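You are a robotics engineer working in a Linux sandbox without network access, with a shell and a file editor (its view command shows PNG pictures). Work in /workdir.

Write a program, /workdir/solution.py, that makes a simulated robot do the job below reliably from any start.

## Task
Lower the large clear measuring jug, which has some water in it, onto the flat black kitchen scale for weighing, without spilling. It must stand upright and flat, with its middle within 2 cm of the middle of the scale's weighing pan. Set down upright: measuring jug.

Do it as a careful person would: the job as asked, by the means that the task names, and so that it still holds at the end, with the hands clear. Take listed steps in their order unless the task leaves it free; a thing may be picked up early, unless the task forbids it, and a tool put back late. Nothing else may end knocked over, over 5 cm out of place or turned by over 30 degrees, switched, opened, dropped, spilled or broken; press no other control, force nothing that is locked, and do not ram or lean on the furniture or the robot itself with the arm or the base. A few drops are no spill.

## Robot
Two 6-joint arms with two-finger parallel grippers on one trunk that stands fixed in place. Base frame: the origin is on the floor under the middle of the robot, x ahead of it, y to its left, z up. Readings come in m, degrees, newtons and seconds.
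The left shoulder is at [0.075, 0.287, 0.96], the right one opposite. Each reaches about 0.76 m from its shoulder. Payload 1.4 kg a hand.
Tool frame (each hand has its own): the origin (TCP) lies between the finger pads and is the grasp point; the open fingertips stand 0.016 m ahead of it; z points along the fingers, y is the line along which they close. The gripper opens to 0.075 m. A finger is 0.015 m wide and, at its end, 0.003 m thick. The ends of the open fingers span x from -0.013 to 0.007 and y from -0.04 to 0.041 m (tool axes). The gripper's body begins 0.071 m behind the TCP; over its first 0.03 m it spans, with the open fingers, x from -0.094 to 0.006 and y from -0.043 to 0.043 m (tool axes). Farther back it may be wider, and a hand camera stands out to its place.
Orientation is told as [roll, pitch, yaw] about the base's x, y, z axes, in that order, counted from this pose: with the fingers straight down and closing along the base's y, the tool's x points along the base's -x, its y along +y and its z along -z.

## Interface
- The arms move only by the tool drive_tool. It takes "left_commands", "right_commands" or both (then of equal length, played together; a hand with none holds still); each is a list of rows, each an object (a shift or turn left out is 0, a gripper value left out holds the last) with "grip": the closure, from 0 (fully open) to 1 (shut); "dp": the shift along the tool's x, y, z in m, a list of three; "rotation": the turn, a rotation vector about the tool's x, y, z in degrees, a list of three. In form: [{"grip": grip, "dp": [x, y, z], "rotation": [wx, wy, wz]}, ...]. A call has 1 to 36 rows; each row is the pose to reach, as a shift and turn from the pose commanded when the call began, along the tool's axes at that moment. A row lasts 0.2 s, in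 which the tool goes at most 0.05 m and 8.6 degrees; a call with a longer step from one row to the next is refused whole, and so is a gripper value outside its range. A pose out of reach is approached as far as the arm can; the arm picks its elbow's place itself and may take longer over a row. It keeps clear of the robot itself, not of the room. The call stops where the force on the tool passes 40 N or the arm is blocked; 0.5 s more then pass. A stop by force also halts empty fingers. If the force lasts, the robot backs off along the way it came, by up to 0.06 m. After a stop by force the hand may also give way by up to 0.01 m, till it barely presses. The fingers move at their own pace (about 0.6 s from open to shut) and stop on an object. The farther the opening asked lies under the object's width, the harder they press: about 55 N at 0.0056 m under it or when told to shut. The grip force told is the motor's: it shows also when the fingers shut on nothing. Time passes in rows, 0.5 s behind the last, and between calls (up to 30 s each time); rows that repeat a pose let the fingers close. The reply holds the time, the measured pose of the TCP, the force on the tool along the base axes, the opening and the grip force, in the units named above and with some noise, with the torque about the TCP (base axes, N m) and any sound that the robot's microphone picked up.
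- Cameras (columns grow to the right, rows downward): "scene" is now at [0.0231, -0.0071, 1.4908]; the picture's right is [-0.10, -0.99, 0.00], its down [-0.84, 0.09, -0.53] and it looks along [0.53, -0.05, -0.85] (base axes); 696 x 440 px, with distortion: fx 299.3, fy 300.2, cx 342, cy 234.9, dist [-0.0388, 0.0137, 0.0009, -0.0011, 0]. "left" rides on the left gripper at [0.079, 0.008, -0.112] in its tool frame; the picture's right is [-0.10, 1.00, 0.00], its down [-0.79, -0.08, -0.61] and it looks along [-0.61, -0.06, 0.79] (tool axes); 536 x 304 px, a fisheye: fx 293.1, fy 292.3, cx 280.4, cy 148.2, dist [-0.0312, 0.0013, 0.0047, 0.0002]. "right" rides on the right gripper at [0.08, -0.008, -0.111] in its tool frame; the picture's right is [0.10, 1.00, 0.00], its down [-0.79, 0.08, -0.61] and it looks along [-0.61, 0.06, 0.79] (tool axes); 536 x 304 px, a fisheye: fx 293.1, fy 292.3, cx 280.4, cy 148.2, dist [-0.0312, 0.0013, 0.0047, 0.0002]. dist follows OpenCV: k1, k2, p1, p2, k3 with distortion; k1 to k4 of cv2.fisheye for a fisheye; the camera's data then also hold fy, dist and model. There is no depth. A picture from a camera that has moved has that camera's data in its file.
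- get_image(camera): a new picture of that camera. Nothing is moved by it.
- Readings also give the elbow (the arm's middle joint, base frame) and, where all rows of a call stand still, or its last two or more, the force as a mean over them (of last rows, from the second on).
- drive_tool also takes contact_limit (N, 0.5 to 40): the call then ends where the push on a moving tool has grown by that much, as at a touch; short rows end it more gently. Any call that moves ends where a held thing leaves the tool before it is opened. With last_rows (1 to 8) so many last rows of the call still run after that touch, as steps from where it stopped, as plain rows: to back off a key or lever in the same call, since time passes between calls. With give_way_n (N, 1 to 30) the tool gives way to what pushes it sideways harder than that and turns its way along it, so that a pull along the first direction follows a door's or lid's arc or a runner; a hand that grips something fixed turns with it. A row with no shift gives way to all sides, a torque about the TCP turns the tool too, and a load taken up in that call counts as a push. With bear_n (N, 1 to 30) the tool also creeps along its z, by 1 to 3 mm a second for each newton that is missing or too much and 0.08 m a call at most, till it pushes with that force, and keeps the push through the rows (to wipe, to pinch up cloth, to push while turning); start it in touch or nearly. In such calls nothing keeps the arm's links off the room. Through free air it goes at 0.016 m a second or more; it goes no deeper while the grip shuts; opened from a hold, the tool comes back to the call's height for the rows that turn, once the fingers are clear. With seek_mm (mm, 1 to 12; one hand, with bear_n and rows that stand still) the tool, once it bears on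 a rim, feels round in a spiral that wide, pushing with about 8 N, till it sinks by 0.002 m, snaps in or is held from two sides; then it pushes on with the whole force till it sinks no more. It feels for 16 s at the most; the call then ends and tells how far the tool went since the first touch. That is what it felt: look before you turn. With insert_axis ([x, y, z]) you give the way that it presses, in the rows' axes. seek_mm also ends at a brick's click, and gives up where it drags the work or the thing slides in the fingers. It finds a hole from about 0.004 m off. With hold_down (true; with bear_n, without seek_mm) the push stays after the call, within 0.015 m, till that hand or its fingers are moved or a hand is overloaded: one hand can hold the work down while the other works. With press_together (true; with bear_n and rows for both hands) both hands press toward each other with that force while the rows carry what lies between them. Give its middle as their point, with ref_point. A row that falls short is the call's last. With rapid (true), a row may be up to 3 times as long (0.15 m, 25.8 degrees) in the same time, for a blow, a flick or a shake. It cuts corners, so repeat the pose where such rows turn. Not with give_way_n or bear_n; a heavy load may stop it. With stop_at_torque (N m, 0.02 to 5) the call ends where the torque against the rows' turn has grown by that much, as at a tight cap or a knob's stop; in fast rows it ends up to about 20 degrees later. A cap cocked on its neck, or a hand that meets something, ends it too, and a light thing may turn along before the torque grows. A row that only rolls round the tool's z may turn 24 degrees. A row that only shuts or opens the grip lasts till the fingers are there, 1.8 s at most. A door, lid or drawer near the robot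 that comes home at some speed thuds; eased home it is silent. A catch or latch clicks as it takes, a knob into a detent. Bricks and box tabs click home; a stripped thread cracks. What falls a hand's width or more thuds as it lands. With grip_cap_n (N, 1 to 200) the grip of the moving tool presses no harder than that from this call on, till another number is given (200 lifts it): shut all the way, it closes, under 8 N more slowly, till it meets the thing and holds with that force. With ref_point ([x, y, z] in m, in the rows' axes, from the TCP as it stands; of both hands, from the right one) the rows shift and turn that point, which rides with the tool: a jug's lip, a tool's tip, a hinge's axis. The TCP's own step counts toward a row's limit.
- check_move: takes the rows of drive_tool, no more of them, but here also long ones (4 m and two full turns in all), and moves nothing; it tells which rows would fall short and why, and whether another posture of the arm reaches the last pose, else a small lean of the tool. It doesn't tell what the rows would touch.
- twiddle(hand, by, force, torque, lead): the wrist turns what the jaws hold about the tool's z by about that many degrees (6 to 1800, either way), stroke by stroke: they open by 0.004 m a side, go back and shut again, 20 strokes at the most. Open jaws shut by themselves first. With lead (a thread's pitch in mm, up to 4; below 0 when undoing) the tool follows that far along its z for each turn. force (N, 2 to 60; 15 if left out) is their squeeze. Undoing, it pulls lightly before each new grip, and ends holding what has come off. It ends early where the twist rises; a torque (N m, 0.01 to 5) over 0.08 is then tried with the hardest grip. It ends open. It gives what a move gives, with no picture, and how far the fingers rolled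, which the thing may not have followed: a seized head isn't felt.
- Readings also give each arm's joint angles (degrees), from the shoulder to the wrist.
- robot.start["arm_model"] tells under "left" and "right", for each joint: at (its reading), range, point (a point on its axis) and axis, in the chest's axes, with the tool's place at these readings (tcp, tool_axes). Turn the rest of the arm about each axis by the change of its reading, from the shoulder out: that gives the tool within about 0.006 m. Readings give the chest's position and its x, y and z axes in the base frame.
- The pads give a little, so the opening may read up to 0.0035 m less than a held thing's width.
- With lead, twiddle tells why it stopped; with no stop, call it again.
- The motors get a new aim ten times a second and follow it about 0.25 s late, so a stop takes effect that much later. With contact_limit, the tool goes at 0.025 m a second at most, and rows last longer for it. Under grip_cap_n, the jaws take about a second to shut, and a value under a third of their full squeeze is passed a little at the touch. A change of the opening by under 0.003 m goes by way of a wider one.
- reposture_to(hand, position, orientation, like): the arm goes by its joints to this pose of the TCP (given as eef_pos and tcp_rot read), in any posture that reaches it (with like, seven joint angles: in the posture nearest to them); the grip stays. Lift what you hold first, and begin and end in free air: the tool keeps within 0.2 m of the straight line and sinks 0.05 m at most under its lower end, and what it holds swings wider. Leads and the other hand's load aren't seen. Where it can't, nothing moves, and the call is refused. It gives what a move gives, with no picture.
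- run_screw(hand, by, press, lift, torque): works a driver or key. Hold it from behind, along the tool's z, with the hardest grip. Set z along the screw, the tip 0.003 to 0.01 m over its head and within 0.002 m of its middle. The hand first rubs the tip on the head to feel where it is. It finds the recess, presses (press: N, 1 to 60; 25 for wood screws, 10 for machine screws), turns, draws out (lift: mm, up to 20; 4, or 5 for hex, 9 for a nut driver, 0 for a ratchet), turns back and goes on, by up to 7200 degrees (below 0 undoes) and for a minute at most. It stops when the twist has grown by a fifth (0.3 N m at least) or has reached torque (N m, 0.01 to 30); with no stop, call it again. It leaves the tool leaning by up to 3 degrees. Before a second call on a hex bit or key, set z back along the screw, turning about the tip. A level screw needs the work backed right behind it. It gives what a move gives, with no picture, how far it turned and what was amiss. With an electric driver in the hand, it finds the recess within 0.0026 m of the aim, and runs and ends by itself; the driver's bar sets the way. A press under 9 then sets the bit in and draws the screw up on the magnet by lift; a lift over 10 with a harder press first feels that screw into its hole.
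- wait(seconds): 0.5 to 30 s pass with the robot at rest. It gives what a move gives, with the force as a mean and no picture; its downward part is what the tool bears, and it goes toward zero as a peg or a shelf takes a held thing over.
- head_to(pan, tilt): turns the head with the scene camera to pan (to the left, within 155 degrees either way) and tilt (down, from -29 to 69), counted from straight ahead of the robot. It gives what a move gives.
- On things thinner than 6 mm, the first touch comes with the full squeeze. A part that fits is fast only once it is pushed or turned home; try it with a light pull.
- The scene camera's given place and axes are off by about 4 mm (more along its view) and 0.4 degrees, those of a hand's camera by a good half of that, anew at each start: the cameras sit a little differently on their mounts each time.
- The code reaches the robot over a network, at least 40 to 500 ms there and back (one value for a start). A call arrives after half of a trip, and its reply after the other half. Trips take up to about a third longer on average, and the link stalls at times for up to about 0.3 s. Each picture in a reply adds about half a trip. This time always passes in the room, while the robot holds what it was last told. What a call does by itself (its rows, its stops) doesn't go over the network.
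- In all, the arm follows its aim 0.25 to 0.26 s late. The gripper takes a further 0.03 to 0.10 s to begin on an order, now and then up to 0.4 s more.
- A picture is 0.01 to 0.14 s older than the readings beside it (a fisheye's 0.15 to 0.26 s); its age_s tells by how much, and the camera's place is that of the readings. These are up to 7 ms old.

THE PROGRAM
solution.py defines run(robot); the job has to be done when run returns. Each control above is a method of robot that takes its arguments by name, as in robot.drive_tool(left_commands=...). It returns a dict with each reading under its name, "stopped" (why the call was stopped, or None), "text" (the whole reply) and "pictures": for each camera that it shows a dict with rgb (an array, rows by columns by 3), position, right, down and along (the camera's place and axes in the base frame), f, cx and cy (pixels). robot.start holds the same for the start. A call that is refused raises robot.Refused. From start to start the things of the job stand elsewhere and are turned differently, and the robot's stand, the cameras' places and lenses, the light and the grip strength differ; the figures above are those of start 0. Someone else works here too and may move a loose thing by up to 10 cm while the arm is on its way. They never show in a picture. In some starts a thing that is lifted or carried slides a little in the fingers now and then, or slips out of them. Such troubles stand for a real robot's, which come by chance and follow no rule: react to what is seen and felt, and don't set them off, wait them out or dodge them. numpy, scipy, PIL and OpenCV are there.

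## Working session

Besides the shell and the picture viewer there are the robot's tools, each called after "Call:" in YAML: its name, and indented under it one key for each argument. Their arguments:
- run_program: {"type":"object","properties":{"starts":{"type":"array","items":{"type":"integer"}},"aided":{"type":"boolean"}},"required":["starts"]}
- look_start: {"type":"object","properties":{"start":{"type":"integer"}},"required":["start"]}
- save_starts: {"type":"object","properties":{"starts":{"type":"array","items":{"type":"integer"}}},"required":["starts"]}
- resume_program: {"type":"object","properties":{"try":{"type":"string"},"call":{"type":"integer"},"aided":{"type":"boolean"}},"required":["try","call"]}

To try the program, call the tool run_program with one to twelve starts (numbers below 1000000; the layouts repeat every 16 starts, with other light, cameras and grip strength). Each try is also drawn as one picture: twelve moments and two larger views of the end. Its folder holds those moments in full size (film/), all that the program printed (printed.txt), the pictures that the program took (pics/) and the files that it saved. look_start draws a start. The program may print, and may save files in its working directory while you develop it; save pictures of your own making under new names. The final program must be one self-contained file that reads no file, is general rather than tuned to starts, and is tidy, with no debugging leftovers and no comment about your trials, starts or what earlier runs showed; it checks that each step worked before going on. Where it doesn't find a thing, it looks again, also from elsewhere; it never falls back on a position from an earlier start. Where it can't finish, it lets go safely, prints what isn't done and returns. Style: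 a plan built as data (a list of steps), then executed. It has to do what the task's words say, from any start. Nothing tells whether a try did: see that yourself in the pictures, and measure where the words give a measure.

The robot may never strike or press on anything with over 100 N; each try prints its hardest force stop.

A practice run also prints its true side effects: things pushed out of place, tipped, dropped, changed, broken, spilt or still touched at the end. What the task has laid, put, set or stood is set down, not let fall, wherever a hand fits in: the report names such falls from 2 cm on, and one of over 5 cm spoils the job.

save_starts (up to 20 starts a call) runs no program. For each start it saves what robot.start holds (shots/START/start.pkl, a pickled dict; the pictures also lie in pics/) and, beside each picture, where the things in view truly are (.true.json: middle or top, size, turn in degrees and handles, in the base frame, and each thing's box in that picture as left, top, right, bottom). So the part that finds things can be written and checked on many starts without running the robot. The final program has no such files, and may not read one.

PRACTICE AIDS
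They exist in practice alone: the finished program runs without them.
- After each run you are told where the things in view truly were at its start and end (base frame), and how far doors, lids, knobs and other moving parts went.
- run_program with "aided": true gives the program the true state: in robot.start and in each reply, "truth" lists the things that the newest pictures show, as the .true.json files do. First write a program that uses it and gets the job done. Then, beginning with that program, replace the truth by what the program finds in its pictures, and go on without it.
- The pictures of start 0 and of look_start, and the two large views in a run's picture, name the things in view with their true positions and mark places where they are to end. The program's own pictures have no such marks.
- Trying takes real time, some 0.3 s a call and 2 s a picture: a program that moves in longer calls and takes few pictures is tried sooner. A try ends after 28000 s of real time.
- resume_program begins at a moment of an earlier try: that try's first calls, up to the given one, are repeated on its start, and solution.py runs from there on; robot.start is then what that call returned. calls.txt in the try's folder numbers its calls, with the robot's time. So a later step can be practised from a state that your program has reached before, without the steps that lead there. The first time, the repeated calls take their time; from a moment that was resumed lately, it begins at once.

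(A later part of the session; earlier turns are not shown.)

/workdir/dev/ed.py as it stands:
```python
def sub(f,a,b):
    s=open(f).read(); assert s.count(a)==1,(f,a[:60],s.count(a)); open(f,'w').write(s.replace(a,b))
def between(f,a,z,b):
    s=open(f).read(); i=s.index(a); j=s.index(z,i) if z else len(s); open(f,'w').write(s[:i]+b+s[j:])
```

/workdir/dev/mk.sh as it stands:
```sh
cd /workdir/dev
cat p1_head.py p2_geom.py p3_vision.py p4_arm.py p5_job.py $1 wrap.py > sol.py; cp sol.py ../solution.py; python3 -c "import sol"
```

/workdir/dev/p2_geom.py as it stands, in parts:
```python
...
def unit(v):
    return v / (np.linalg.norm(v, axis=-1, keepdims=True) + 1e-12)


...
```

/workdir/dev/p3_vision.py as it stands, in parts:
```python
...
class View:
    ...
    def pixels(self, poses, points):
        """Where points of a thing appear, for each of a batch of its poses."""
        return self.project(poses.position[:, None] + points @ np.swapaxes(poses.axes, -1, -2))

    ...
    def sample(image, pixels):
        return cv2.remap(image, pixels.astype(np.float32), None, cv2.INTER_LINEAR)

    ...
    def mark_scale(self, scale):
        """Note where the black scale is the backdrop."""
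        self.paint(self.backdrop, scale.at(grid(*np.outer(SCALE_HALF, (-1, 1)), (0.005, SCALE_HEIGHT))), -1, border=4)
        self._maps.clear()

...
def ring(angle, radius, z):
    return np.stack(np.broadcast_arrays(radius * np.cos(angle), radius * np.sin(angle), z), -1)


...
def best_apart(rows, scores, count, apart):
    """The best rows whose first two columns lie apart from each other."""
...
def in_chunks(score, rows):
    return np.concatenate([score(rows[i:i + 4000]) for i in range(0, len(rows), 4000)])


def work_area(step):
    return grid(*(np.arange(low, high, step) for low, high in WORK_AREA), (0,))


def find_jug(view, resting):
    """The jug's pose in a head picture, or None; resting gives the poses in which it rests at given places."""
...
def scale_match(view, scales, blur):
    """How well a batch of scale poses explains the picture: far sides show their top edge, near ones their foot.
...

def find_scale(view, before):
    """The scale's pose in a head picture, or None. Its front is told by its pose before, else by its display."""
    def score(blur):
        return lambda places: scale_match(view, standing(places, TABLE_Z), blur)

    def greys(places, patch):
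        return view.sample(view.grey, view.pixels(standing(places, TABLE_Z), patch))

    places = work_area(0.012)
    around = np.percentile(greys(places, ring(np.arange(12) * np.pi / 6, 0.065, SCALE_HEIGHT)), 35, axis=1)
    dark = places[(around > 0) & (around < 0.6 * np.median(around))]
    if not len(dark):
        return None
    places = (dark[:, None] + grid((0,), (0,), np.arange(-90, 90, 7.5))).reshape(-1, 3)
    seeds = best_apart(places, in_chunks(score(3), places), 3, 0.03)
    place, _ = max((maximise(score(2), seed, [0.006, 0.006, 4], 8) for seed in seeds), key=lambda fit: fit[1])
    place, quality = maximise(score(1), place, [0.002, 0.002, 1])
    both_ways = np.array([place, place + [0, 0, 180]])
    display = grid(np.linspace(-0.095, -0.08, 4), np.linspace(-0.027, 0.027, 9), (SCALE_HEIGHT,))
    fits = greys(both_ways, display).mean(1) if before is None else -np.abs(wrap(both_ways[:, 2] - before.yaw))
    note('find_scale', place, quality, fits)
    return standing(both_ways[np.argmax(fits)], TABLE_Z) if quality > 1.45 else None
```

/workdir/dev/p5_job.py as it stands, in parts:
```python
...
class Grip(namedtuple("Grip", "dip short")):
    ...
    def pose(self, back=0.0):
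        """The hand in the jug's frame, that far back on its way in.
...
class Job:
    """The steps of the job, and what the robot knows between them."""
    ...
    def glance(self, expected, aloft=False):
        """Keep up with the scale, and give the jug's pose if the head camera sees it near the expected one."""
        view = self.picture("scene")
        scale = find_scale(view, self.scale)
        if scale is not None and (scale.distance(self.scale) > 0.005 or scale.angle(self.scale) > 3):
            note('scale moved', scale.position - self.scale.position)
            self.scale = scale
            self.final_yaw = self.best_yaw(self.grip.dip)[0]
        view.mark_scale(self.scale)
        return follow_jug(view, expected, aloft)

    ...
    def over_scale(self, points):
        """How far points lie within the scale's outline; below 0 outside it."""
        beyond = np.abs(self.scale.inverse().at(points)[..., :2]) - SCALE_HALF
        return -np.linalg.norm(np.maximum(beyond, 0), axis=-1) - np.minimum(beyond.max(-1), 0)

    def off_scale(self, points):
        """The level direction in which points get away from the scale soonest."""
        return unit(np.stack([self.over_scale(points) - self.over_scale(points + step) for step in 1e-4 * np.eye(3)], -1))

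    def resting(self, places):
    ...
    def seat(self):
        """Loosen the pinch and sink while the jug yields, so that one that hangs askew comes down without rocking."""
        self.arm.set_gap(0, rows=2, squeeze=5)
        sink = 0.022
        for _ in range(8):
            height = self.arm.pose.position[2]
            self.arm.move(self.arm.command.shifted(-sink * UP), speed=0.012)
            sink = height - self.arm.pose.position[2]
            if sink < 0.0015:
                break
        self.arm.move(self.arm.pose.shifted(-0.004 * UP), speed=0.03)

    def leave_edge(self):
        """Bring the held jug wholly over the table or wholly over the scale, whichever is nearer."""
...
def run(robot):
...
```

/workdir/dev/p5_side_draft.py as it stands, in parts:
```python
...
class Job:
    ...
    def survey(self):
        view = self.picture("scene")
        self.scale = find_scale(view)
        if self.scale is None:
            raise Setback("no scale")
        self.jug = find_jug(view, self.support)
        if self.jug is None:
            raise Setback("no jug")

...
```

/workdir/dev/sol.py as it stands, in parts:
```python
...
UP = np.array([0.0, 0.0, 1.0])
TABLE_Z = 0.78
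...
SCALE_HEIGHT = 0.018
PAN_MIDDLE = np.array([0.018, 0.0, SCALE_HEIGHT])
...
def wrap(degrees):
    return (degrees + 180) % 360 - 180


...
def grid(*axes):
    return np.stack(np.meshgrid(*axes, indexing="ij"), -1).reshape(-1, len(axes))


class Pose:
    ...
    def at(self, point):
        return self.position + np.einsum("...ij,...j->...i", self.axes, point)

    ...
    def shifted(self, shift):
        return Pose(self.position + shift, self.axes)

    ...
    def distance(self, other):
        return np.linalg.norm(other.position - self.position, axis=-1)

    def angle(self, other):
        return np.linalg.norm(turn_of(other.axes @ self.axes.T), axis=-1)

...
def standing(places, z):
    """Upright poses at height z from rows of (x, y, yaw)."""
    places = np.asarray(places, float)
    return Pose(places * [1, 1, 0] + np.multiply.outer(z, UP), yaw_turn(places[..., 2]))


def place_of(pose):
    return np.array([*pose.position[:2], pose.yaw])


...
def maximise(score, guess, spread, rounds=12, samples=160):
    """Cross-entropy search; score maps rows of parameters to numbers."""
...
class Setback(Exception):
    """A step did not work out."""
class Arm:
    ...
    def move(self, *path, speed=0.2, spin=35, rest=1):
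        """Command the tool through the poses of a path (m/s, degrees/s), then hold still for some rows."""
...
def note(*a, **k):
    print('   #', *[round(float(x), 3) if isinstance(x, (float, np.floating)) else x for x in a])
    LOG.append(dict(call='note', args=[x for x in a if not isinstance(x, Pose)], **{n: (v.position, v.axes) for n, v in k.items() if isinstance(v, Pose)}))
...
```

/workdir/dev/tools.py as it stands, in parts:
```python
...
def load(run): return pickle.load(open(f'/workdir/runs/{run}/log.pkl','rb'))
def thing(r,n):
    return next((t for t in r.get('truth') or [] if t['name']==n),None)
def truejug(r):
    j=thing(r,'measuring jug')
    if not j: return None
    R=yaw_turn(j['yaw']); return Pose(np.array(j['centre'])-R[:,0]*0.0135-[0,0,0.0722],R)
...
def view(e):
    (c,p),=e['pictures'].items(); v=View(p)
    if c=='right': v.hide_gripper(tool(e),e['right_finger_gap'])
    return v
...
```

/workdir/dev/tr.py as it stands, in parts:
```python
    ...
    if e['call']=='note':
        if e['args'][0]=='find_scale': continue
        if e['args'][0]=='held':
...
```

View /workdir/pics/z.png

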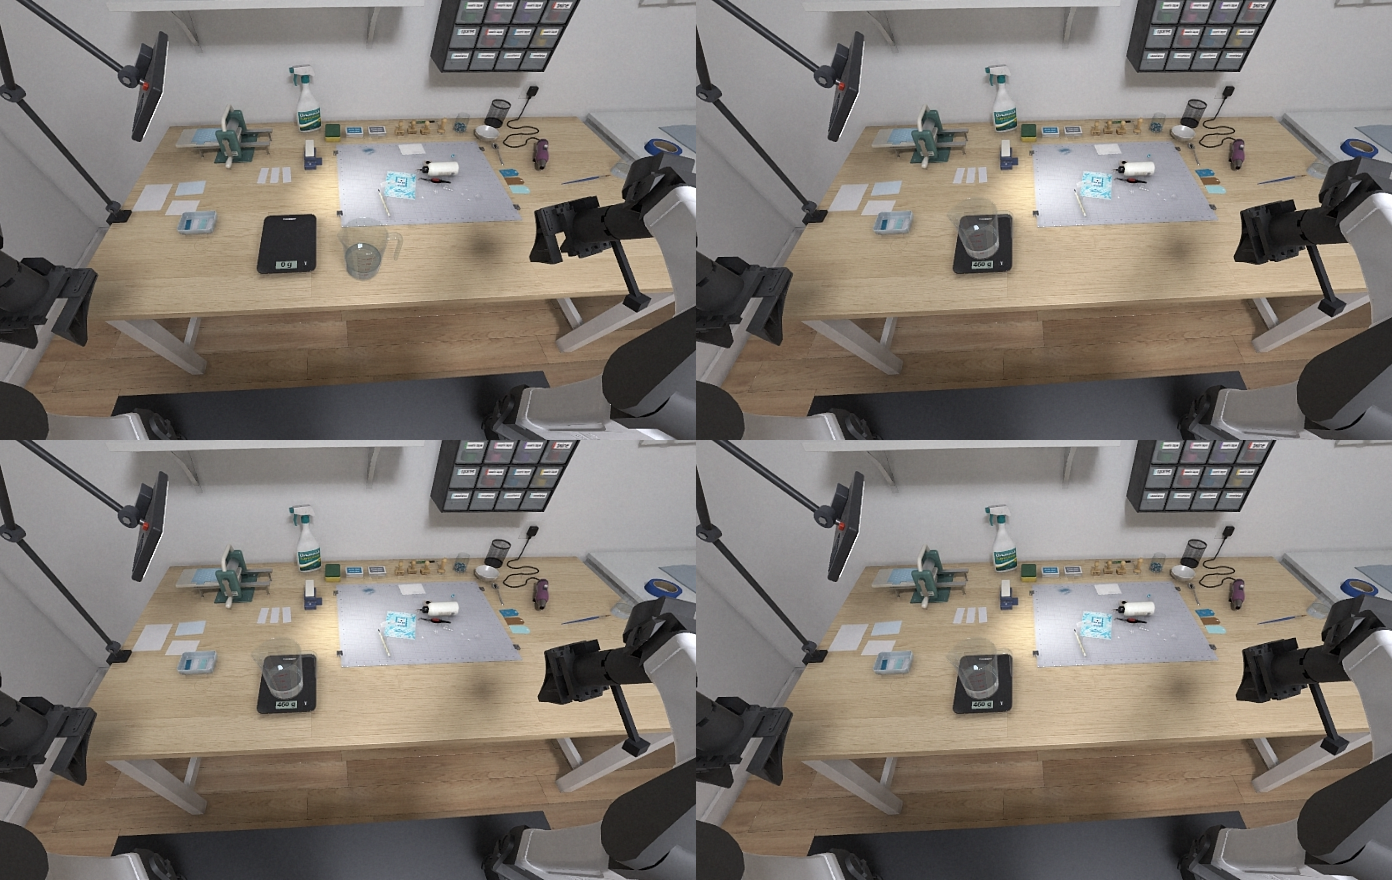

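```bash
cd /workdir/dev; python3 - <<'E'
from ed import *
between('p3_vision.py','def find_scale',None,'''def scale_greys(view, places, patch):
    return view.sample(view.grey, view.pixels(standing(places, TABLE_Z), patch))


def fit_scale(view, yaws):
    """The (x, y, yaw) of the dark slab on the table that looks most like the scale, and how well it matches."""
    def score(blur):
        return lambda places: scale_match(view, standing(places, TABLE_Z), blur)

    places = work_area(0.012)
    around = np.percentile(scale_greys(view, places, ring(np.arange(12) * np.pi / 6, 0.065, SCALE_HEIGHT)), 35, axis=1)
    dark = places[(around > 0) & (around < 0.6 * np.median(around))]
    if not len(dark):
        return None, 0.0
    places = (dark[:, None] + grid((0,), (0,), yaws)).reshape(-1, 3)
    seeds = best_apart(places, in_chunks(score(3), places), 3, 0.03)
    place, _ = max((maximise(score(2), seed, [0.006, 0.006, 4], 8) for seed in seeds), key=lambda fit: fit[1])
    return maximise(score(1), place, [0.002, 0.002, 1])


def find_scale(view):
    """The scale's pose in a head picture that shows all of it, or None. Its greenish display tells its front."""
    place, quality = fit_scale(view, np.arange(-90, 90, 7.5))
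    note('find_scale', place, quality)
    if quality < 1.7:
        return None
    both_ways = standing([place, place + [0, 0, 180]], TABLE_Z)
    display = grid(np.linspace(-0.095, -0.08, 4), np.linspace(-0.027, 0.027, 9), (SCALE_HEIGHT,))
    colours = np.median(view.sample(view.rgb, view.pixels(both_ways, display)), axis=1)
    note('display', colours)
    return both_ways[np.argmax(colours @ [-1, 2, 0])]


def follow_scale(view, before):
    """The scale's new pose if a head picture, in which the hand may hide part of it, shows it moved; else None."""
    place, quality = fit_scale(view, before.yaw + np.arange(-30, 31, 7.5))
    unmoved = scale_match(view, standing([place_of(before)], TABLE_Z), 1)[0]
    note('follow_scale', place, quality, unmoved)
    return standing(place, TABLE_Z) if quality > max(unmoved + 0.35, 1.4) else None
''')
f='p5_job.py'
sub(f,"""        scale = find_scale(view, self.scale)
        if scale is not None and (scale.distance(self.scale) > 0.005 or scale.angle(self.scale) > 3):
            note('scale moved', scale.position - self.scale.position)
            self.scale = scale
""","""        moved = follow_scale(view, self.scale)
        if moved is not None:
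            note('scale moved', moved.position - self.scale.position)
            self.scale = moved
""")
sub(f,"find_scale(view, self.scale)","find_scale(view)")
E
sh mk.sh; sed -i "s/e\['args'\]\[0\]=='find_scale'/e['args'][0] in ('find_scale','follow_scale','display')/" tr.py
cat > t39.py <<'E'
from tools import *
import os
from multiprocessing import Pool
cv2.setNumThreads(1)
def one(run):
    L=load(run); A=[];B=[]; s=None; rnd=np.random.default_rng(len(L))
    for i,e in enumerate(L):
        if e['call']=='get_image' and 'scene' in e['pictures']:
            N=[]; sol.note=lambda *a,**k:N.append(a); v=view(e)
            if L[i-1]['call']=='head_to':
                s=find_scale(v); c=N[1][1] if s else np.zeros((2,3))
                A.append((N[0][2],s.yaw if s else 999,*c.ravel()))
            elif s is not None and run[:3]>='025':
                m=follow_scale(v,s); d=rnd.uniform(0.008,0.1)
                m2=follow_scale(v,s.shifted(ring(rnd.uniform(0,7),d,0)))
                B.append((N[0][2],N[0][2]-N[0][3],m is not None,d,m2.distance(s) if m2 else -1))
    return A,B
runs=[r for r in sorted(os.listdir('../runs')) if r[:3] in ('018','019','021','022','025','028')]
with Pool(2) as P: R=P.map(one,runs)
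A=np.array(sum((r[0] for r in R),[])); B=np.array(sum((r[1] for r in R),[]))
print(len(A),'min q',A[:,0].min(),'max yaw',abs(A[:,1]).max())
for w in ([1,1,1],[-1,2,0],[-2,3,0],[-3,4,0],[-3,5,-1]):
    r=(A[:,5:8]@w)/(A[:,2:5]@w); print(w,np.sort(r)[-4:],A[r.argmax(),2:])
print(len(B),'min q',np.sort(B[:,0])[:5],'gain',np.sort(B[:,1])[-5:],'false moves',B[:,2].sum(),'missed',(B[:,4]<0).sum(),'worst',np.sort(B[:,4])[-5:])
E
OMP_NUM_THREADS=1 timeout 570 python3 t39.py
```

```text
128 min q 2.0365463521707454 max yaw 0.8675591611460334
[1, 1, 1] [0.8671 0.8711 0.8843 0.9306] [108.3643 113.9795 100.2959 105.6807 102.5547  92.0059]
[-1, 2, 0] [0.7765 0.7868 0.8071 0.8314] [108.3643 113.9795 100.2959 105.6807 102.5547  92.0059]
[-2, 3, 0] [0.7375 0.7561 0.7575 0.7691] [108.3643 113.9795 100.2959 105.6807 102.5547  92.0059]
[-3, 4, 0] [0.7064 0.7098 0.7122 0.7299] [95.2163 98.2529 89.3936 81.0156 80.353  73.0762]
[-3, 5, -1] [0.6929 0.7033 0.7178 0.7369] [95.2163 98.2529 89.3936 81.0156 80.353  73.0762]
315 min q [1.313  1.3154 1.3739 1.3928 1.4029] gain [0.1022 0.108  0.1287 0.1425 0.1643] false moves 0.0 missed 4 worst [0.0022 0.0025 0.0028 0.0035 0.0035]
```

```bash
cd /workdir/dev; python3 - <<'E'
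from ed import *
between('p3_vision.py','def scale_greys','def fit_scale','')
sub('p3_vision.py',"""    around = np.percentile(scale_greys(view, places, ring(np.arange(12) * np.pi / 6, 0.065, SCALE_HEIGHT)), 35, axis=1)
""","""    probes = view.pixels(standing(places, TABLE_Z), ring(np.arange(12) * np.pi / 6, 0.065, SCALE_HEIGHT))
    around = np.percentile(view.sample(view.grey, probes), 35, axis=1)
""")
between('p3_vision.py','def find_scale','def follow_scale','''def find_scale(view, before):
    """The scale's pose in a head picture that shows all of it, or None.

    Its front is told by its greenish display, unless it still lies much as it did before.
    """
    place, quality = fit_scale(view, np.arange(-90, 90, 7.5))
    note('find_scale', place, quality)
    if quality < 1.7:
        return None
    both_ways = standing([place, place + [0, 0, 180]], TABLE_Z)
    if before is not None and before.angle(both_ways).min() < 30:
        return both_ways[np.argmin(before.angle(both_ways))]
    display = grid(np.linspace(-0.095, -0.08, 4), np.linspace(-0.027, 0.027, 9), (SCALE_HEIGHT,))
    colours = np.median(view.sample(view.rgb, view.pixels(both_ways, display)), axis=1)
    return both_ways[np.argmax(colours @ [-2, 3, 0])]


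''')
sub('p5_job.py',"find_scale(view)","find_scale(view, self.scale)")
E
sh mk.sh
cat > t40.py <<'E'
from tools import *
import os
from multiprocessing import Pool
cv2.setNumThreads(1)
def one(run):
    L=load(run); A=[]; s=None
    for i,e in enumerate(L):
        if e['call']=='get_image' and 'scene' in e['pictures'] and L[i-1]['call']=='head_to' and truejug(e):
            N=[]; sol.note=lambda *a,**k:N.append(a); v=view(e)
            s=find_scale(v,s); v.mark_scale(s); job=Job.__new__(Job); job.scale=s; j=find_jug(v,job.resting); t=thing(e,'measuring jug')
            err=(j.at(np.array([0.0135,0,0.0722]))-s.at(PAN_MIDDLE))-(np.array(t['centre'])-thing(e,'kitchen scale pan')['top']) if j else np.ones(3)
            A.append((int(run[:3]),int(run.split('t')[-1]),e['n'],np.linalg.norm(err)*1000,abs(wrap(j.yaw-t['yaw'])) if j else 999,*N[1][2:4]))
    return A
runs=[r for r in sorted(os.listdir('../runs')) if r[:3] in ('018','019','021','022','025','026','028')]
with Pool(2) as P: A=np.array(sum(P.map(one,runs),[]))
print(len(A))
for k,sg in ((3,-1),(4,-1),(5,1),(6,1)): print(A[np.argsort(sg*A[:,k])[:3]].round(2))
E
OMP_NUM_THREADS=1 timeout 570 python3 t40.py
```

```text
140
[[22.   13.    4.    4.71  0.79  1.3   1.19]
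 [18.   13.    4.    4.38  0.82  1.3   1.26]
 [28.   13.    4.    4.38  0.82  1.3   1.26]]
[[18.    9.   69.    1.06  2.93  1.15  1.32]
 [18.    9.   77.    1.05  2.9   1.15  1.25]
 [18.    9.   74.    1.07  2.84  1.15  1.36]]
[[19.   11.   65.    1.11  1.06  1.03  1.06]
 [25.    0.   73.    1.43  1.16  1.04  1.08]
 [25.    0.   71.    1.42  1.16  1.04  1.13]]
[[ 28.    44.   145.     0.95   2.67   1.23   0.52]
 [ 28.    44.    74.     0.74   0.2    1.25   0.56]
 [ 28.    44.    72.     0.5    0.1    1.26   0.6 ]]
```

```bash
cd /workdir/dev; cat > mkfinal.sh <<'E'
cd /workdir/dev
cat p1_head.py p2_geom.py p3_vision.py p4_arm.py p5_job.py | grep -v "^ *note(" > final.py; cp final.py ../solution.py
python3 -c "import final"; python3 -m pyflakes final.py 2>/dev/null; awk 'length>120{print "long", NR}' final.py; grep -n "note\|truth\|open(" final.py; wc -l final.py
E
python3 - <<'E'
from ed import *
sub('p5_job.py',"""        return unit(np.stack([self.over_scale(points) - self.over_scale(points + step) for step in 1e-4 * np.eye(3)], -1))
""","""        falls = [self.over_scale(points) - self.over_scale(points + step) for step in 1e-4 * np.eye(3)]
        return unit(np.stack(falls, -1))
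""")
E
sh mkfinal.sh; python3 - <<'E'
import re
s=open('/workdir/dev/final.py').read()
names=set(re.findall(r'^\s*def (\w+)',s,re.M))|set(re.findall(r'^\s*([A-Z_]+) =',s,re.M))
print('used once:',[n for n in names if len(re.findall(r'\b'+n+r'\b',s))<2])
E
sed -n '36,46p' final.py; sed -n '/-- the job/,/def confirm_jug/p' final.py
```

```text
951 final.py
used once: ['__getitem__', '__matmul__', 'run']

# The scale's frame: origin in the middle of its underside, x away from the display.
SCALE_HALF = np.array([0.110, 0.085])
SCALE_HEIGHT = 0.018
PAN_MIDDLE = np.array([0.018, 0.0, SCALE_HEIGHT])

# ---------------------------------------------------------------- geometry

def unit(v):
    return v / (np.linalg.norm(v, axis=-1, keepdims=True) + 1e-12)

# ---------------------------------------------------------------- the job

PARKED = {"left": pointing([0.22, 0.45, 1.03], 0, 90), "right": pointing([0.34, -0.45, 1.03], 10, 55)}
HEAD_ANGLES = ((-3, 51), (-18, 56), (12, 48), (-3, 40), (-3, 64))
ATTEMPTS = 7
EASY_YAW = -88  # the handle to the right, where the arm has most room to take it again

# Heights of the jug's foot over the table.
CLEAR_HEIGHT = SCALE_HEIGHT + 0.012
CARRY_HEIGHT = SCALE_HEIGHT + 0.020

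LANDING_SHIFT = np.array([0, 0.004, 0])  # in the jug's frame: the arm straightens as the load comes off
CENTRED = 0.016
ENTRY_GAP = 0.031
ENTRY_SLOPE = 0.2
HANDLE_GAPS = (0.006, 0.014)
EMPTY_GAP = 0.002

FINGER_FLARE = 42  # degrees between a finger's upper and lower edge
CAMERA_CORNER = np.array([0.103, -0.008, -0.122])  # in the tool's frame: the hand's lowest point
SAFE_HEIGHT = 0.195  # of the hand, to pass over the jug
LOOK = pointing([0.09, -0.075, 0.095], 90, 34)  # in the jug's frame: where the hand camera sees all of it

# Slack for sight_jug: at first sight, from nearby, and with the handle between the pads.
FIRST_SLACK = np.array([0.010, 0.010, 0.010, 3.5, 3.5, 3.5])
NEAR_SLACK = np.array([0.005, 0.005, 0.005, 2.0, 2.0, 2.0])
GRIP_SLACK = np.array([0.002, 0.003, 0.002, 1.5, 1.0, 1.5])


class Grip(namedtuple("Grip", "dip short")):
    """One finger through the handle and the other outside it: dipped by so many degrees, so far short of right in."""

    def pose(self, back=0.0):
        """The hand in the jug's frame, that far back on its way in.

        The fingers widen upward, so the more they dip and the deeper they go, the lower they pass the handle's top.
        """
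        height = 0.119 - (0.0235 - self.short) * np.tan(np.radians(FINGER_FLARE + self.dip)) + ENTRY_SLOPE * back
        return pointing([0.096, -0.003 - self.short - back, height], 90, self.dip)


GRIPS = [Grip(*row) for row in grid(range(10, 32, 3), (0, 0.003, 0.006, 0.008))]


class Job:
    """The steps of the job, and what the robot knows between them."""

    def __init__(self, robot):
        self.robot = robot
        self.arm, self.idle_arm = Arm(robot, "right"), Arm(robot, "left")
        self.scale = self.jug = None  # as the head camera sees them
        self.sighted = None  # the jug as the hand camera sees it, in terms of the arm's readings
        self.grip = self.final_yaw = None
        self.gripped = self.in_hand = None  # the jug in the tool's frame: when gripped, and when last seen
        self.in_handle = self.holding = self.done = False

    # ---- looking

    def picture(self, camera):
        return View(self.robot.get_image(camera=camera)["pictures"][camera])

    def sight(self, expected, slack):
        view = self.picture(self.arm.side)
        view.hide_gripper(self.arm.pose, self.arm.gap)
        return sight_jug(view, self.arm.pose, expected, slack)

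    def sight_standing(self, slack):
        seen = self.sight(self.sighted, slack) or self.sight(self.sighted, 1.5 * slack)
        if seen is None:
            raise Setback("the hand camera does not see the jug where it should be")
        self.confirm_jug()
        self.sighted = seen

    def glance(self, expected, aloft=False):
        """Keep up with the scale, and give the jug's pose if the head camera sees it near the expected one."""
        view = self.picture("scene")
        moved = follow_scale(view, self.scale)
        if moved is not None:
            self.scale = moved
            self.final_yaw = self.best_yaw(self.grip.dip)[0]
        view.mark_scale(self.scale)
        return follow_jug(view, expected, aloft)

    def confirm_jug(self):
```

```bash
cd /workdir/dev; python3 - <<'E'
from ed import *
f='p5_job.py'
sub(f,"""CENTRED = 0.016
ENTRY_GAP = 0.031
ENTRY_SLOPE = 0.2
HANDLE_GAPS = (0.006, 0.014)
EMPTY_GAP = 0.002

""","""CENTRED = 0.016  # the 2 cm allowed, less the head camera's error

# Openings of the fingers: to pass either side of the handle, shut on it, and shut on nothing.
ENTRY_GAP = 0.031
HANDLE_GAPS = (0.006, 0.014)
EMPTY_GAP = 0.002

ENTRY_SLOPE = 0.2  # the hand comes to the handle slightly from above
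""")
sub(f,"""            if sink < 0.0015:
                break
        self.arm.move(self.arm.pose.shifted(-0.004 * UP), speed=0.03)
""","""            if sink < 0.0015:
                self.arm.move(self.arm.pose.shifted(-0.004 * UP), speed=0.03)
                return
        raise Setback("the hand keeps sinking")
""")
E
sh mkfinal.sh
```

```text
954 final.py
```

Call:
run_program:
  starts: [196,197,198,199,200,201,202,203,204,205,206,207]
  aided: false

```text
start 196: the program ran to its end; ended at 92 s after 66 calls; force stops 0; side effects: none; picture: runs/029_start196/film.png
truly, at the start (base frame, m): measuring jug middle [0.653, -0.098, 0.852], turned -90.0 degrees; kitchen scale pan top [0.698, 0.13, 0.798], turned -90.0 degrees; kitchen scale tare button middle [0.594, 0.075, 0.799], slid to -0.0 (shut 0.0, open 0.002); kitchen scale middle [0.68, 0.13, 0.789], turned -90.0 degrees
truly, at the end (base frame, m): measuring jug middle [0.7, 0.121, 0.87], turned -88.0 degrees; kitchen scale pan top [0.698, 0.13, 0.798], turned -90.0 degrees
truly, parts that move: kitchen scale tare button slides from 0 (shut) to 2 (open) mm: -0 at the start, -0 to -0 on the way, -0 at the end; ribbon bow turns from -9 (shut) to 60 (open) degrees: -4.5 at the start, -4.5 to -4.5 on the way, -4.5 at the end; card front turns from 0 (shut) to 172 (open) degrees: -0 at the start, -0 to -0 on the way, -0 at the end; ribbon bow turns from -4 (shut) to 60 (open) degrees: 0 at the start, 0 to 0 on the way, 0 at the end; tweezer grip turns from 0 (shut) to 4 (open) degrees: -0 at the start, -0 to -0 on the way, -0 at the end; punch lever turns from 0 (shut) to 16 (open) degrees: -0 at the start, -0 to -0 on the way, -0 at the end
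Done: the jug stands on the middle of the scale's pan.

start 197: the program ran to its end; ended at 84 s after 70 calls; force stops 0; side effects: none; picture: runs/029_start197/film.png
truly, at the start (base frame, m): measuring jug middle [0.548, -0.246, 0.852], turned -90.0 degrees; kitchen scale pan top [0.598, 0.13, 0.798], turned -90.0 degrees; kitchen scale tare button middle [0.494, 0.075, 0.799], slid to -0.0 (shut 0.0, open 0.002); kitchen scale middle [0.58, 0.13, 0.789], turned -90.0 degrees
truly, at the end (base frame, m): measuring jug middle [0.594, 0.122, 0.87], turned -84.0 degrees; kitchen scale pan top [0.598, 0.13, 0.798], turned -90.0 degrees
truly, parts that move: kitchen scale tare button slides from 0 (shut) to 2 (open) mm: -0 at the start, -0 to -0 on the way, -0 at the end; tweezer grip turns from 0 (shut) to 4 (open) degrees: -0 at the start, -0 to -0 on the way, -0 at the end; card front turns from 0 (shut) to 172 (open) degrees: -0 at the start, -0 to -0 on the way, -0 at the end; ribbon bow turns from -4 (shut) to 60 (open) degrees: 0 at the start, 0 to 0 on the way, 0 at the end; ribbon bow turns from -9 (shut) to 60 (open) degrees: -4.5 at the start, -4.5 to -4.5 on the way, -4.5 at the end; punch lever turns from 0 (shut) to 16 (open) degrees: -0 at the start, -0 to -0 on the way, -0 at the end
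Done: the jug stands on the middle of the scale's pan.

start 198: the program ran to its end; ended at 108 s after 71 calls; force stops 0; side effects: none; picture: runs/029_start198/film.png
truly, at the start (base frame, m): measuring jug middle [0.584, -0.03, 0.852], turned -90.0 degrees; kitchen scale pan top [0.648, 0.18, 0.798], turned -90.0 degrees; kitchen scale tare button middle [0.544, 0.125, 0.799], slid to -0.0 (shut 0.0, open 0.002); kitchen scale middle [0.63, 0.18, 0.789], turned -90.0 degrees; filming light switch middle [0.65, 0.381, 1.257], slid to -0.0 (shut 0.0, open 0.01)
truly, at the end (base frame, m): measuring jug middle [0.651, 0.176, 0.87], turned -77.0 degrees; kitchen scale pan top [0.648, 0.18, 0.798], turned -90.0 degrees
truly, parts that move: kitchen scale tare button slides from 0 (shut) to 2 (open) mm: -0 at the start, -0 to -0 on the way, -0 at the end; filming light switch slides from 0 (shut) to 10 (open) mm: -0 at the start, -0 to -0 on the way, -0 at the end; card front turns from 0 (shut) to 172 (open) degrees: -0 at the start, -0 to -0 on the way, -0 at the end; ribbon bow turns from -4 (shut) to 60 (open) degrees: 0 at the start, 0 to 0 on the way, 0 at the end; ribbon bow turns from -9 (shut) to 60 (open) degrees: -4.5 at the start, -4.5 to -4.5 on the way, -4.5 at the end; ribbon bow turns from -4 (shut) to 60 (open) degrees: 0 at the start, 0 to 0 on the way, 0 at the end; tweezer grip turns from 0 (shut) to 4 (open) degrees: -0 at the start, -0 to -0 on the way, -0 at the end; punch lever turns from 0 (shut) to 16 (open) degrees: -0 at the start, -0 to -0 on the way, -0 at the end
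Done: the jug stands on the middle of the scale's pan.

start 199: the program ran to its end; ended at 120 s after 70 calls; force stops 0; side effects: none; picture: runs/029_start199/film.png
truly, at the start (base frame, m): measuring jug middle [0.536, -0.226, 0.852], turned -90.0 degrees; kitchen scale pan top [0.648, 0.13, 0.798], turned -90.0 degrees; kitchen scale tare button middle [0.544, 0.075, 0.799], slid to -0.0 (shut 0.0, open 0.002); kitchen scale middle [0.63, 0.13, 0.789], turned -90.0 degrees
truly, at the end (base frame, m): measuring jug middle [0.656, 0.126, 0.87], turned -89.0 degrees; kitchen scale pan top [0.648, 0.13, 0.798], turned -90.0 degrees
truly, parts that move: kitchen scale tare button slides from 0 (shut) to 2 (open) mm: -0 at the start, -0 to -0 on the way, -0 at the end; card front turns from 0 (shut) to 172 (open) degrees: -0 at the start, -0 to -0 on the way, -0 at the end; ribbon bow turns from -4 (shut) to 60 (open) degrees: 0 at the start, 0 to 0 on the way, 0 at the end; tweezer grip turns from 0 (shut) to 4 (open) degrees: -0 at the start, -0 to -0 on the way, -0 at the end; ribbon bow turns from -9 (shut) to 60 (open) degrees: -4.5 at the start, -4.5 to -4.5 on the way, -4.5 at the end; punch lever turns from 0 (shut) to 16 (open) degrees: -0 at the start, -0 to -0 on the way, -0 at the end
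Done: the jug stands on the middle of the scale's pan.

start 200: the program ran to its end; ended at 105 s after 69 calls; force stops 0; side effects: none; picture: runs/029_start200/film.png
truly, at the start (base frame, m): measuring jug middle [0.528, -0.2, 0.852], turned -90.0 degrees; kitchen scale pan top [0.648, 0.13, 0.798], turned -90.0 degrees; kitchen scale tare button middle [0.544, 0.075, 0.799], slid to -0.0 (shut 0.0, open 0.002); kitchen scale middle [0.63, 0.13, 0.789], turned -90.0 degrees
truly, at the end (base frame, m): measuring jug middle [0.651, 0.126, 0.87], turned -86.0 degrees; kitchen scale pan top [0.648, 0.13, 0.798], turned -90.0 degrees
truly, parts that move: kitchen scale tare button slides from 0 (shut) to 2 (open) mm: -0 at the start, -0 to -0 on the way, -0 at the end; card front turns from 0 (shut) to 172 (open) degrees: -0 at the start, -0 to -0 on the way, -0 at the end; ribbon bow turns from -4 (shut) to 60 (open) degrees: 0 at the start, 0 to 0 on the way, 0 at the end; ribbon bow turns from -9 (shut) to 60 (open) degrees: -4.5 at the start, -4.5 to -4.5 on the way, -4.5 at the end; tweezer grip turns from 0 (shut) to 4 (open) degrees: -0 at the start, -0 to -0 on the way, -0 at the end; punch lever turns from 0 (shut) to 16 (open) degrees: -0 at the start, -0 to -0 on the way, -0 at the end
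Done: the jug stands on the middle of the scale's pan.

start 201: the program ran to its end; ended at 97 s after 74 calls; force stops 0; side effects: none; picture: runs/029_start201/film.png
truly, at the start (base frame, m): measuring jug middle [0.623, -0.13, 0.852], turned -90.0 degrees; kitchen scale pan top [0.648, 0.18, 0.798], turned -90.0 degrees; kitchen scale tare button middle [0.544, 0.125, 0.799], slid to -0.0 (shut 0.0, open 0.002); kitchen scale middle [0.63, 0.18, 0.789], turned -90.0 degrees
truly, at the end (base frame, m): measuring jug middle [0.656, 0.175, 0.87], turned -90.0 degrees; kitchen scale pan top [0.648, 0.18, 0.798], turned -90.0 degrees
truly, parts that move: kitchen scale tare button slides from 0 (shut) to 2 (open) mm: -0 at the start, -0 to -0 on the way, -0 at the end; card front turns from 0 (shut) to 172 (open) degrees: -0 at the start, -0 to -0 on the way, -0 at the end; ribbon bow turns from -4 (shut) to 60 (open) degrees: 0 at the start, 0 to 0 on the way, 0 at the end; ribbon bow turns from -9 (shut) to 60 (open) degrees: -4.5 at the start, -4.5 to -4.5 on the way, -4.5 at the end; tweezer grip turns from 0 (shut) to 4 (open) degrees: -0 at the start, -0 to -0 on the way, -0 at the end; punch lever turns from 0 (shut) to 16 (open) degrees: -0 at the start, -0 to -0 on the way, -0 at the end
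Done: the jug stands on the middle of the scale's pan.

start 202: the program ran to its end; ended at 98 s after 68 calls; force stops 0; side effects: none; picture: runs/029_start202/film.png
truly, at the start (base frame, m): measuring jug middle [0.431, -0.264, 0.852], turned -90.0 degrees; kitchen scale pan top [0.598, 0.13, 0.798], turned -90.0 degrees; kitchen scale tare button middle [0.494, 0.075, 0.799], slid to -0.0 (shut 0.0, open 0.002); kitchen scale middle [0.58, 0.13, 0.789], turned -90.0 degrees
truly, at the end (base frame, m): measuring jug middle [0.599, 0.123, 0.87], turned -87.0 degrees; kitchen scale pan top [0.598, 0.13, 0.798], turned -90.0 degrees
truly, parts that move: kitchen scale tare button slides from 0 (shut) to 2 (open) mm: -0 at the start, -0 to -0 on the way, -0 at the end; card front turns from 0 (shut) to 172 (open) degrees: -0 at the start, -0 to -0 on the way, -0 at the end; tweezer grip turns from 0 (shut) to 4 (open) degrees: -0 at the start, -0 to -0 on the way, -0 at the end; ribbon bow turns from -4 (shut) to 60 (open) degrees: 0 at the start, 0 to 0 on the way, 0 at the end; ribbon bow turns from -9 (shut) to 60 (open) degrees: -4.5 at the start, -4.5 to -4.5 on the way, -4.5 at the end; punch lever turns from 0 (shut) to 16 (open) degrees: -0 at the start, -0 to -0 on the way, -0 at the end
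Done: the jug stands on the middle of the scale's pan.

start 203: the program ran to its end; ended at 83 s after 70 calls; force stops 0; side effects: none; picture: runs/029_start203/film.png
truly, at the start (base frame, m): measuring jug middle [0.556, -0.258, 0.852], turned -90.0 degrees; kitchen scale pan top [0.648, 0.13, 0.798], turned -90.0 degrees; kitchen scale tare button middle [0.544, 0.075, 0.799], slid to -0.0 (shut 0.0, open 0.002); kitchen scale middle [0.63, 0.13, 0.789], turned -90.0 degrees
truly, at the end (base frame, m): measuring jug middle [0.647, 0.119, 0.87], turned -87.0 degrees; kitchen scale pan top [0.648, 0.13, 0.798], turned -90.0 degrees
truly, parts that move: kitchen scale tare button slides from 0 (shut) to 2 (open) mm: -0 at the start, -0 to -0 on the way, -0 at the end; tweezer grip turns from 0 (shut) to 4 (open) degrees: -0 at the start, -0 to -0 on the way, -0 at the end; card front turns from 0 (shut) to 172 (open) degrees: -0 at the start, -0 to -0 on the way, -0 at the end; ribbon bow turns from -4 (shut) to 60 (open) degrees: 0 at the start, 0 to 0 on the way, 0 at the end; ribbon bow turns from -9 (shut) to 60 (open) degrees: -4.5 at the start, -4.5 to -4.5 on the way, -4.5 at the end; punch lever turns from 0 (shut) to 16 (open) degrees: -0 at the start, -0 to -0 on the way, -0 at the end
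Done: the jug stands on the middle of the scale's pan.

start 204: the program ran to its end; ended at 94 s after 72 calls; force stops 0; side effects: none; picture: runs/029_start204/film.png
truly, at the start (base frame, m): measuring jug middle [0.491, -0.103, 0.852], turned -90.0 degrees; kitchen scale pan top [0.598, 0.13, 0.798], turned -90.0 degrees; kitchen scale tare button middle [0.494, 0.075, 0.799], slid to -0.0 (shut 0.0, open 0.002); kitchen scale middle [0.58, 0.13, 0.789], turned -90.0 degrees; filming light switch middle [0.6, 0.331, 1.257], slid to -0.0 (shut 0.0, open 0.01)
truly, at the end (base frame, m): measuring jug middle [0.607, 0.126, 0.87], turned -83.0 degrees; kitchen scale pan top [0.598, 0.13, 0.798], turned -90.0 degrees
truly, parts that move: kitchen scale tare button slides from 0 (shut) to 2 (open) mm: -0 at the start, -0 to -0 on the way, -0 at the end; filming light switch slides from 0 (shut) to 10 (open) mm: -0 at the start, -0 to -0 on the way, -0 at the end; ribbon bow turns from -9 (shut) to 60 (open) degrees: -4.5 at the start, -4.5 to -4.5 on the way, -4.5 at the end; card front turns from 0 (shut) to 172 (open) degrees: -0 at the start, -0 to -0 on the way, -0 at the end; ribbon bow turns from -4 (shut) to 60 (open) degrees: 0 at the start, 0 to 0 on the way, 0 at the end; tweezer grip turns from 0 (shut) to 4 (open) degrees: -0 at the start, -0 to -0 on the way, -0 at the end; punch lever turns from 0 (shut) to 16 (open) degrees: -0 at the start, -0 to -0 on the way, -0 at the end
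Done: the jug stands on the middle of the scale's pan.

start 205: the program ran to its end; ended at 82 s after 68 calls; force stops 0; side effects: none; picture: runs/029_start205/film.png
truly, at the start (base frame, m): measuring jug middle [0.586, -0.301, 0.852], turned -90.0 degrees; kitchen scale pan top [0.598, 0.08, 0.798], turned -90.0 degrees; kitchen scale tare button middle [0.494, 0.025, 0.799], slid to -0.0 (shut 0.0, open 0.002); kitchen scale middle [0.58, 0.08, 0.789], turned -90.0 degrees
truly, at the end (base frame, m): measuring jug middle [0.593, 0.07, 0.87], turned -85.0 degrees; kitchen scale pan top [0.598, 0.08, 0.798], turned -90.0 degrees
truly, parts that move: kitchen scale tare button slides from 0 (shut) to 2 (open) mm: -0 at the start, -0 to -0 on the way, -0 at the end; tweezer grip turns from 0 (shut) to 4 (open) degrees: -0 at the start, -0 to -0 on the way, -0 at the end; card front turns from 0 (shut) to 172 (open) degrees: -0 at the start, -0 to -0 on the way, -0 at the end; ribbon bow turns from -4 (shut) to 60 (open) degrees: 0 at the start, 0 to 0 on the way, 0 at the end; ribbon bow turns from -9 (shut) to 60 (open) degrees: -4.5 at the start, -4.5 to -4.5 on the way, -4.5 at the end; punch lever turns from 0 (shut) to 16 (open) degrees: -0 at the start, -0 to -0 on the way, -0 at the end
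Done: the jug stands on the middle of the scale's pan.

start 206: the program ran to its end; ended at 95 s after 72 calls; force stops 0; side effects: none; picture: runs/029_start206/film.png
truly, at the start (base frame, m): measuring jug middle [0.558, -0.223, 0.852], turned -90.0 degrees; kitchen scale pan top [0.598, 0.18, 0.798], turned -90.0 degrees; kitchen scale tare button middle [0.494, 0.125, 0.799], slid to -0.0 (shut 0.0, open 0.002); kitchen scale middle [0.58, 0.18, 0.789], turned -90.0 degrees
truly, at the end (base frame, m): measuring jug middle [0.602, 0.172, 0.87], turned -87.0 degrees; kitchen scale pan top [0.598, 0.18, 0.798], turned -90.0 degrees
truly, parts that move: kitchen scale tare button slides from 0 (shut) to 2 (open) mm: -0 at the start, -0 to -0 on the way, -0 at the end; tweezer grip turns from 0 (shut) to 4 (open) degrees: -0 at the start, -0 to -0 on the way, -0 at the end; card front turns from 0 (shut) to 172 (open) degrees: -0 at the start, -0 to -0 on the way, -0 at the end; ribbon bow turns from -4 (shut) to 60 (open) degrees: 0 at the start, 0 to 0 on the way, 0 at the end; ribbon bow turns from -9 (shut) to 60 (open) degrees: -4.5 at the start, -4.5 to -4.5 on the way, -4.5 at the end; punch lever turns from 0 (shut) to 16 (open) degrees: -0 at the start, -0 to -0 on the way, -0 at the end
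Done: the jug stands on the middle of the scale's pan.

start 207: the program ran to its end; ended at 94 s after 72 calls; force stops 0; side effects: none; picture: runs/029_start207/film.png
truly, at the start (base frame, m): measuring jug middle [0.479, -0.156, 0.852], turned -90.0 degrees; kitchen scale pan top [0.648, 0.18, 0.798], turned -90.0 degrees; kitchen scale tare button middle [0.544, 0.125, 0.799], slid to -0.0 (shut 0.0, open 0.002); kitchen scale middle [0.63, 0.18, 0.789], turned -90.0 degrees
truly, at the end (base frame, m): measuring jug middle [0.649, 0.174, 0.87], turned -89.0 degrees; kitchen scale pan top [0.648, 0.18, 0.798], turned -90.0 degrees
truly, parts that move: kitchen scale tare button slides from 0 (shut) to 2 (open) mm: -0 at the start, -0 to -0 on the way, -0 at the end; card front turns from 0 (shut) to 172 (open) degrees: -0 at the start, -0 to -0 on the way, -0 at the end; ribbon bow turns from -4 (shut) to 60 (open) degrees: 0 at the start, 0 to 0 on the way, 0 at the end; ribbon bow turns from -9 (shut) to 60 (open) degrees: -4.5 at the start, -4.5 to -4.5 on the way, -4.5 at the end; tweezer grip turns from 0 (shut) to 4 (open) degrees: -0 at the start, -0 to -0 on the way, -0 at the end; punch lever turns from 0 (shut) to 16 (open) degrees: -0 at the start, -0 to -0 on the way, -0 at the end
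Done: the jug stands on the middle of the scale's pan.
```

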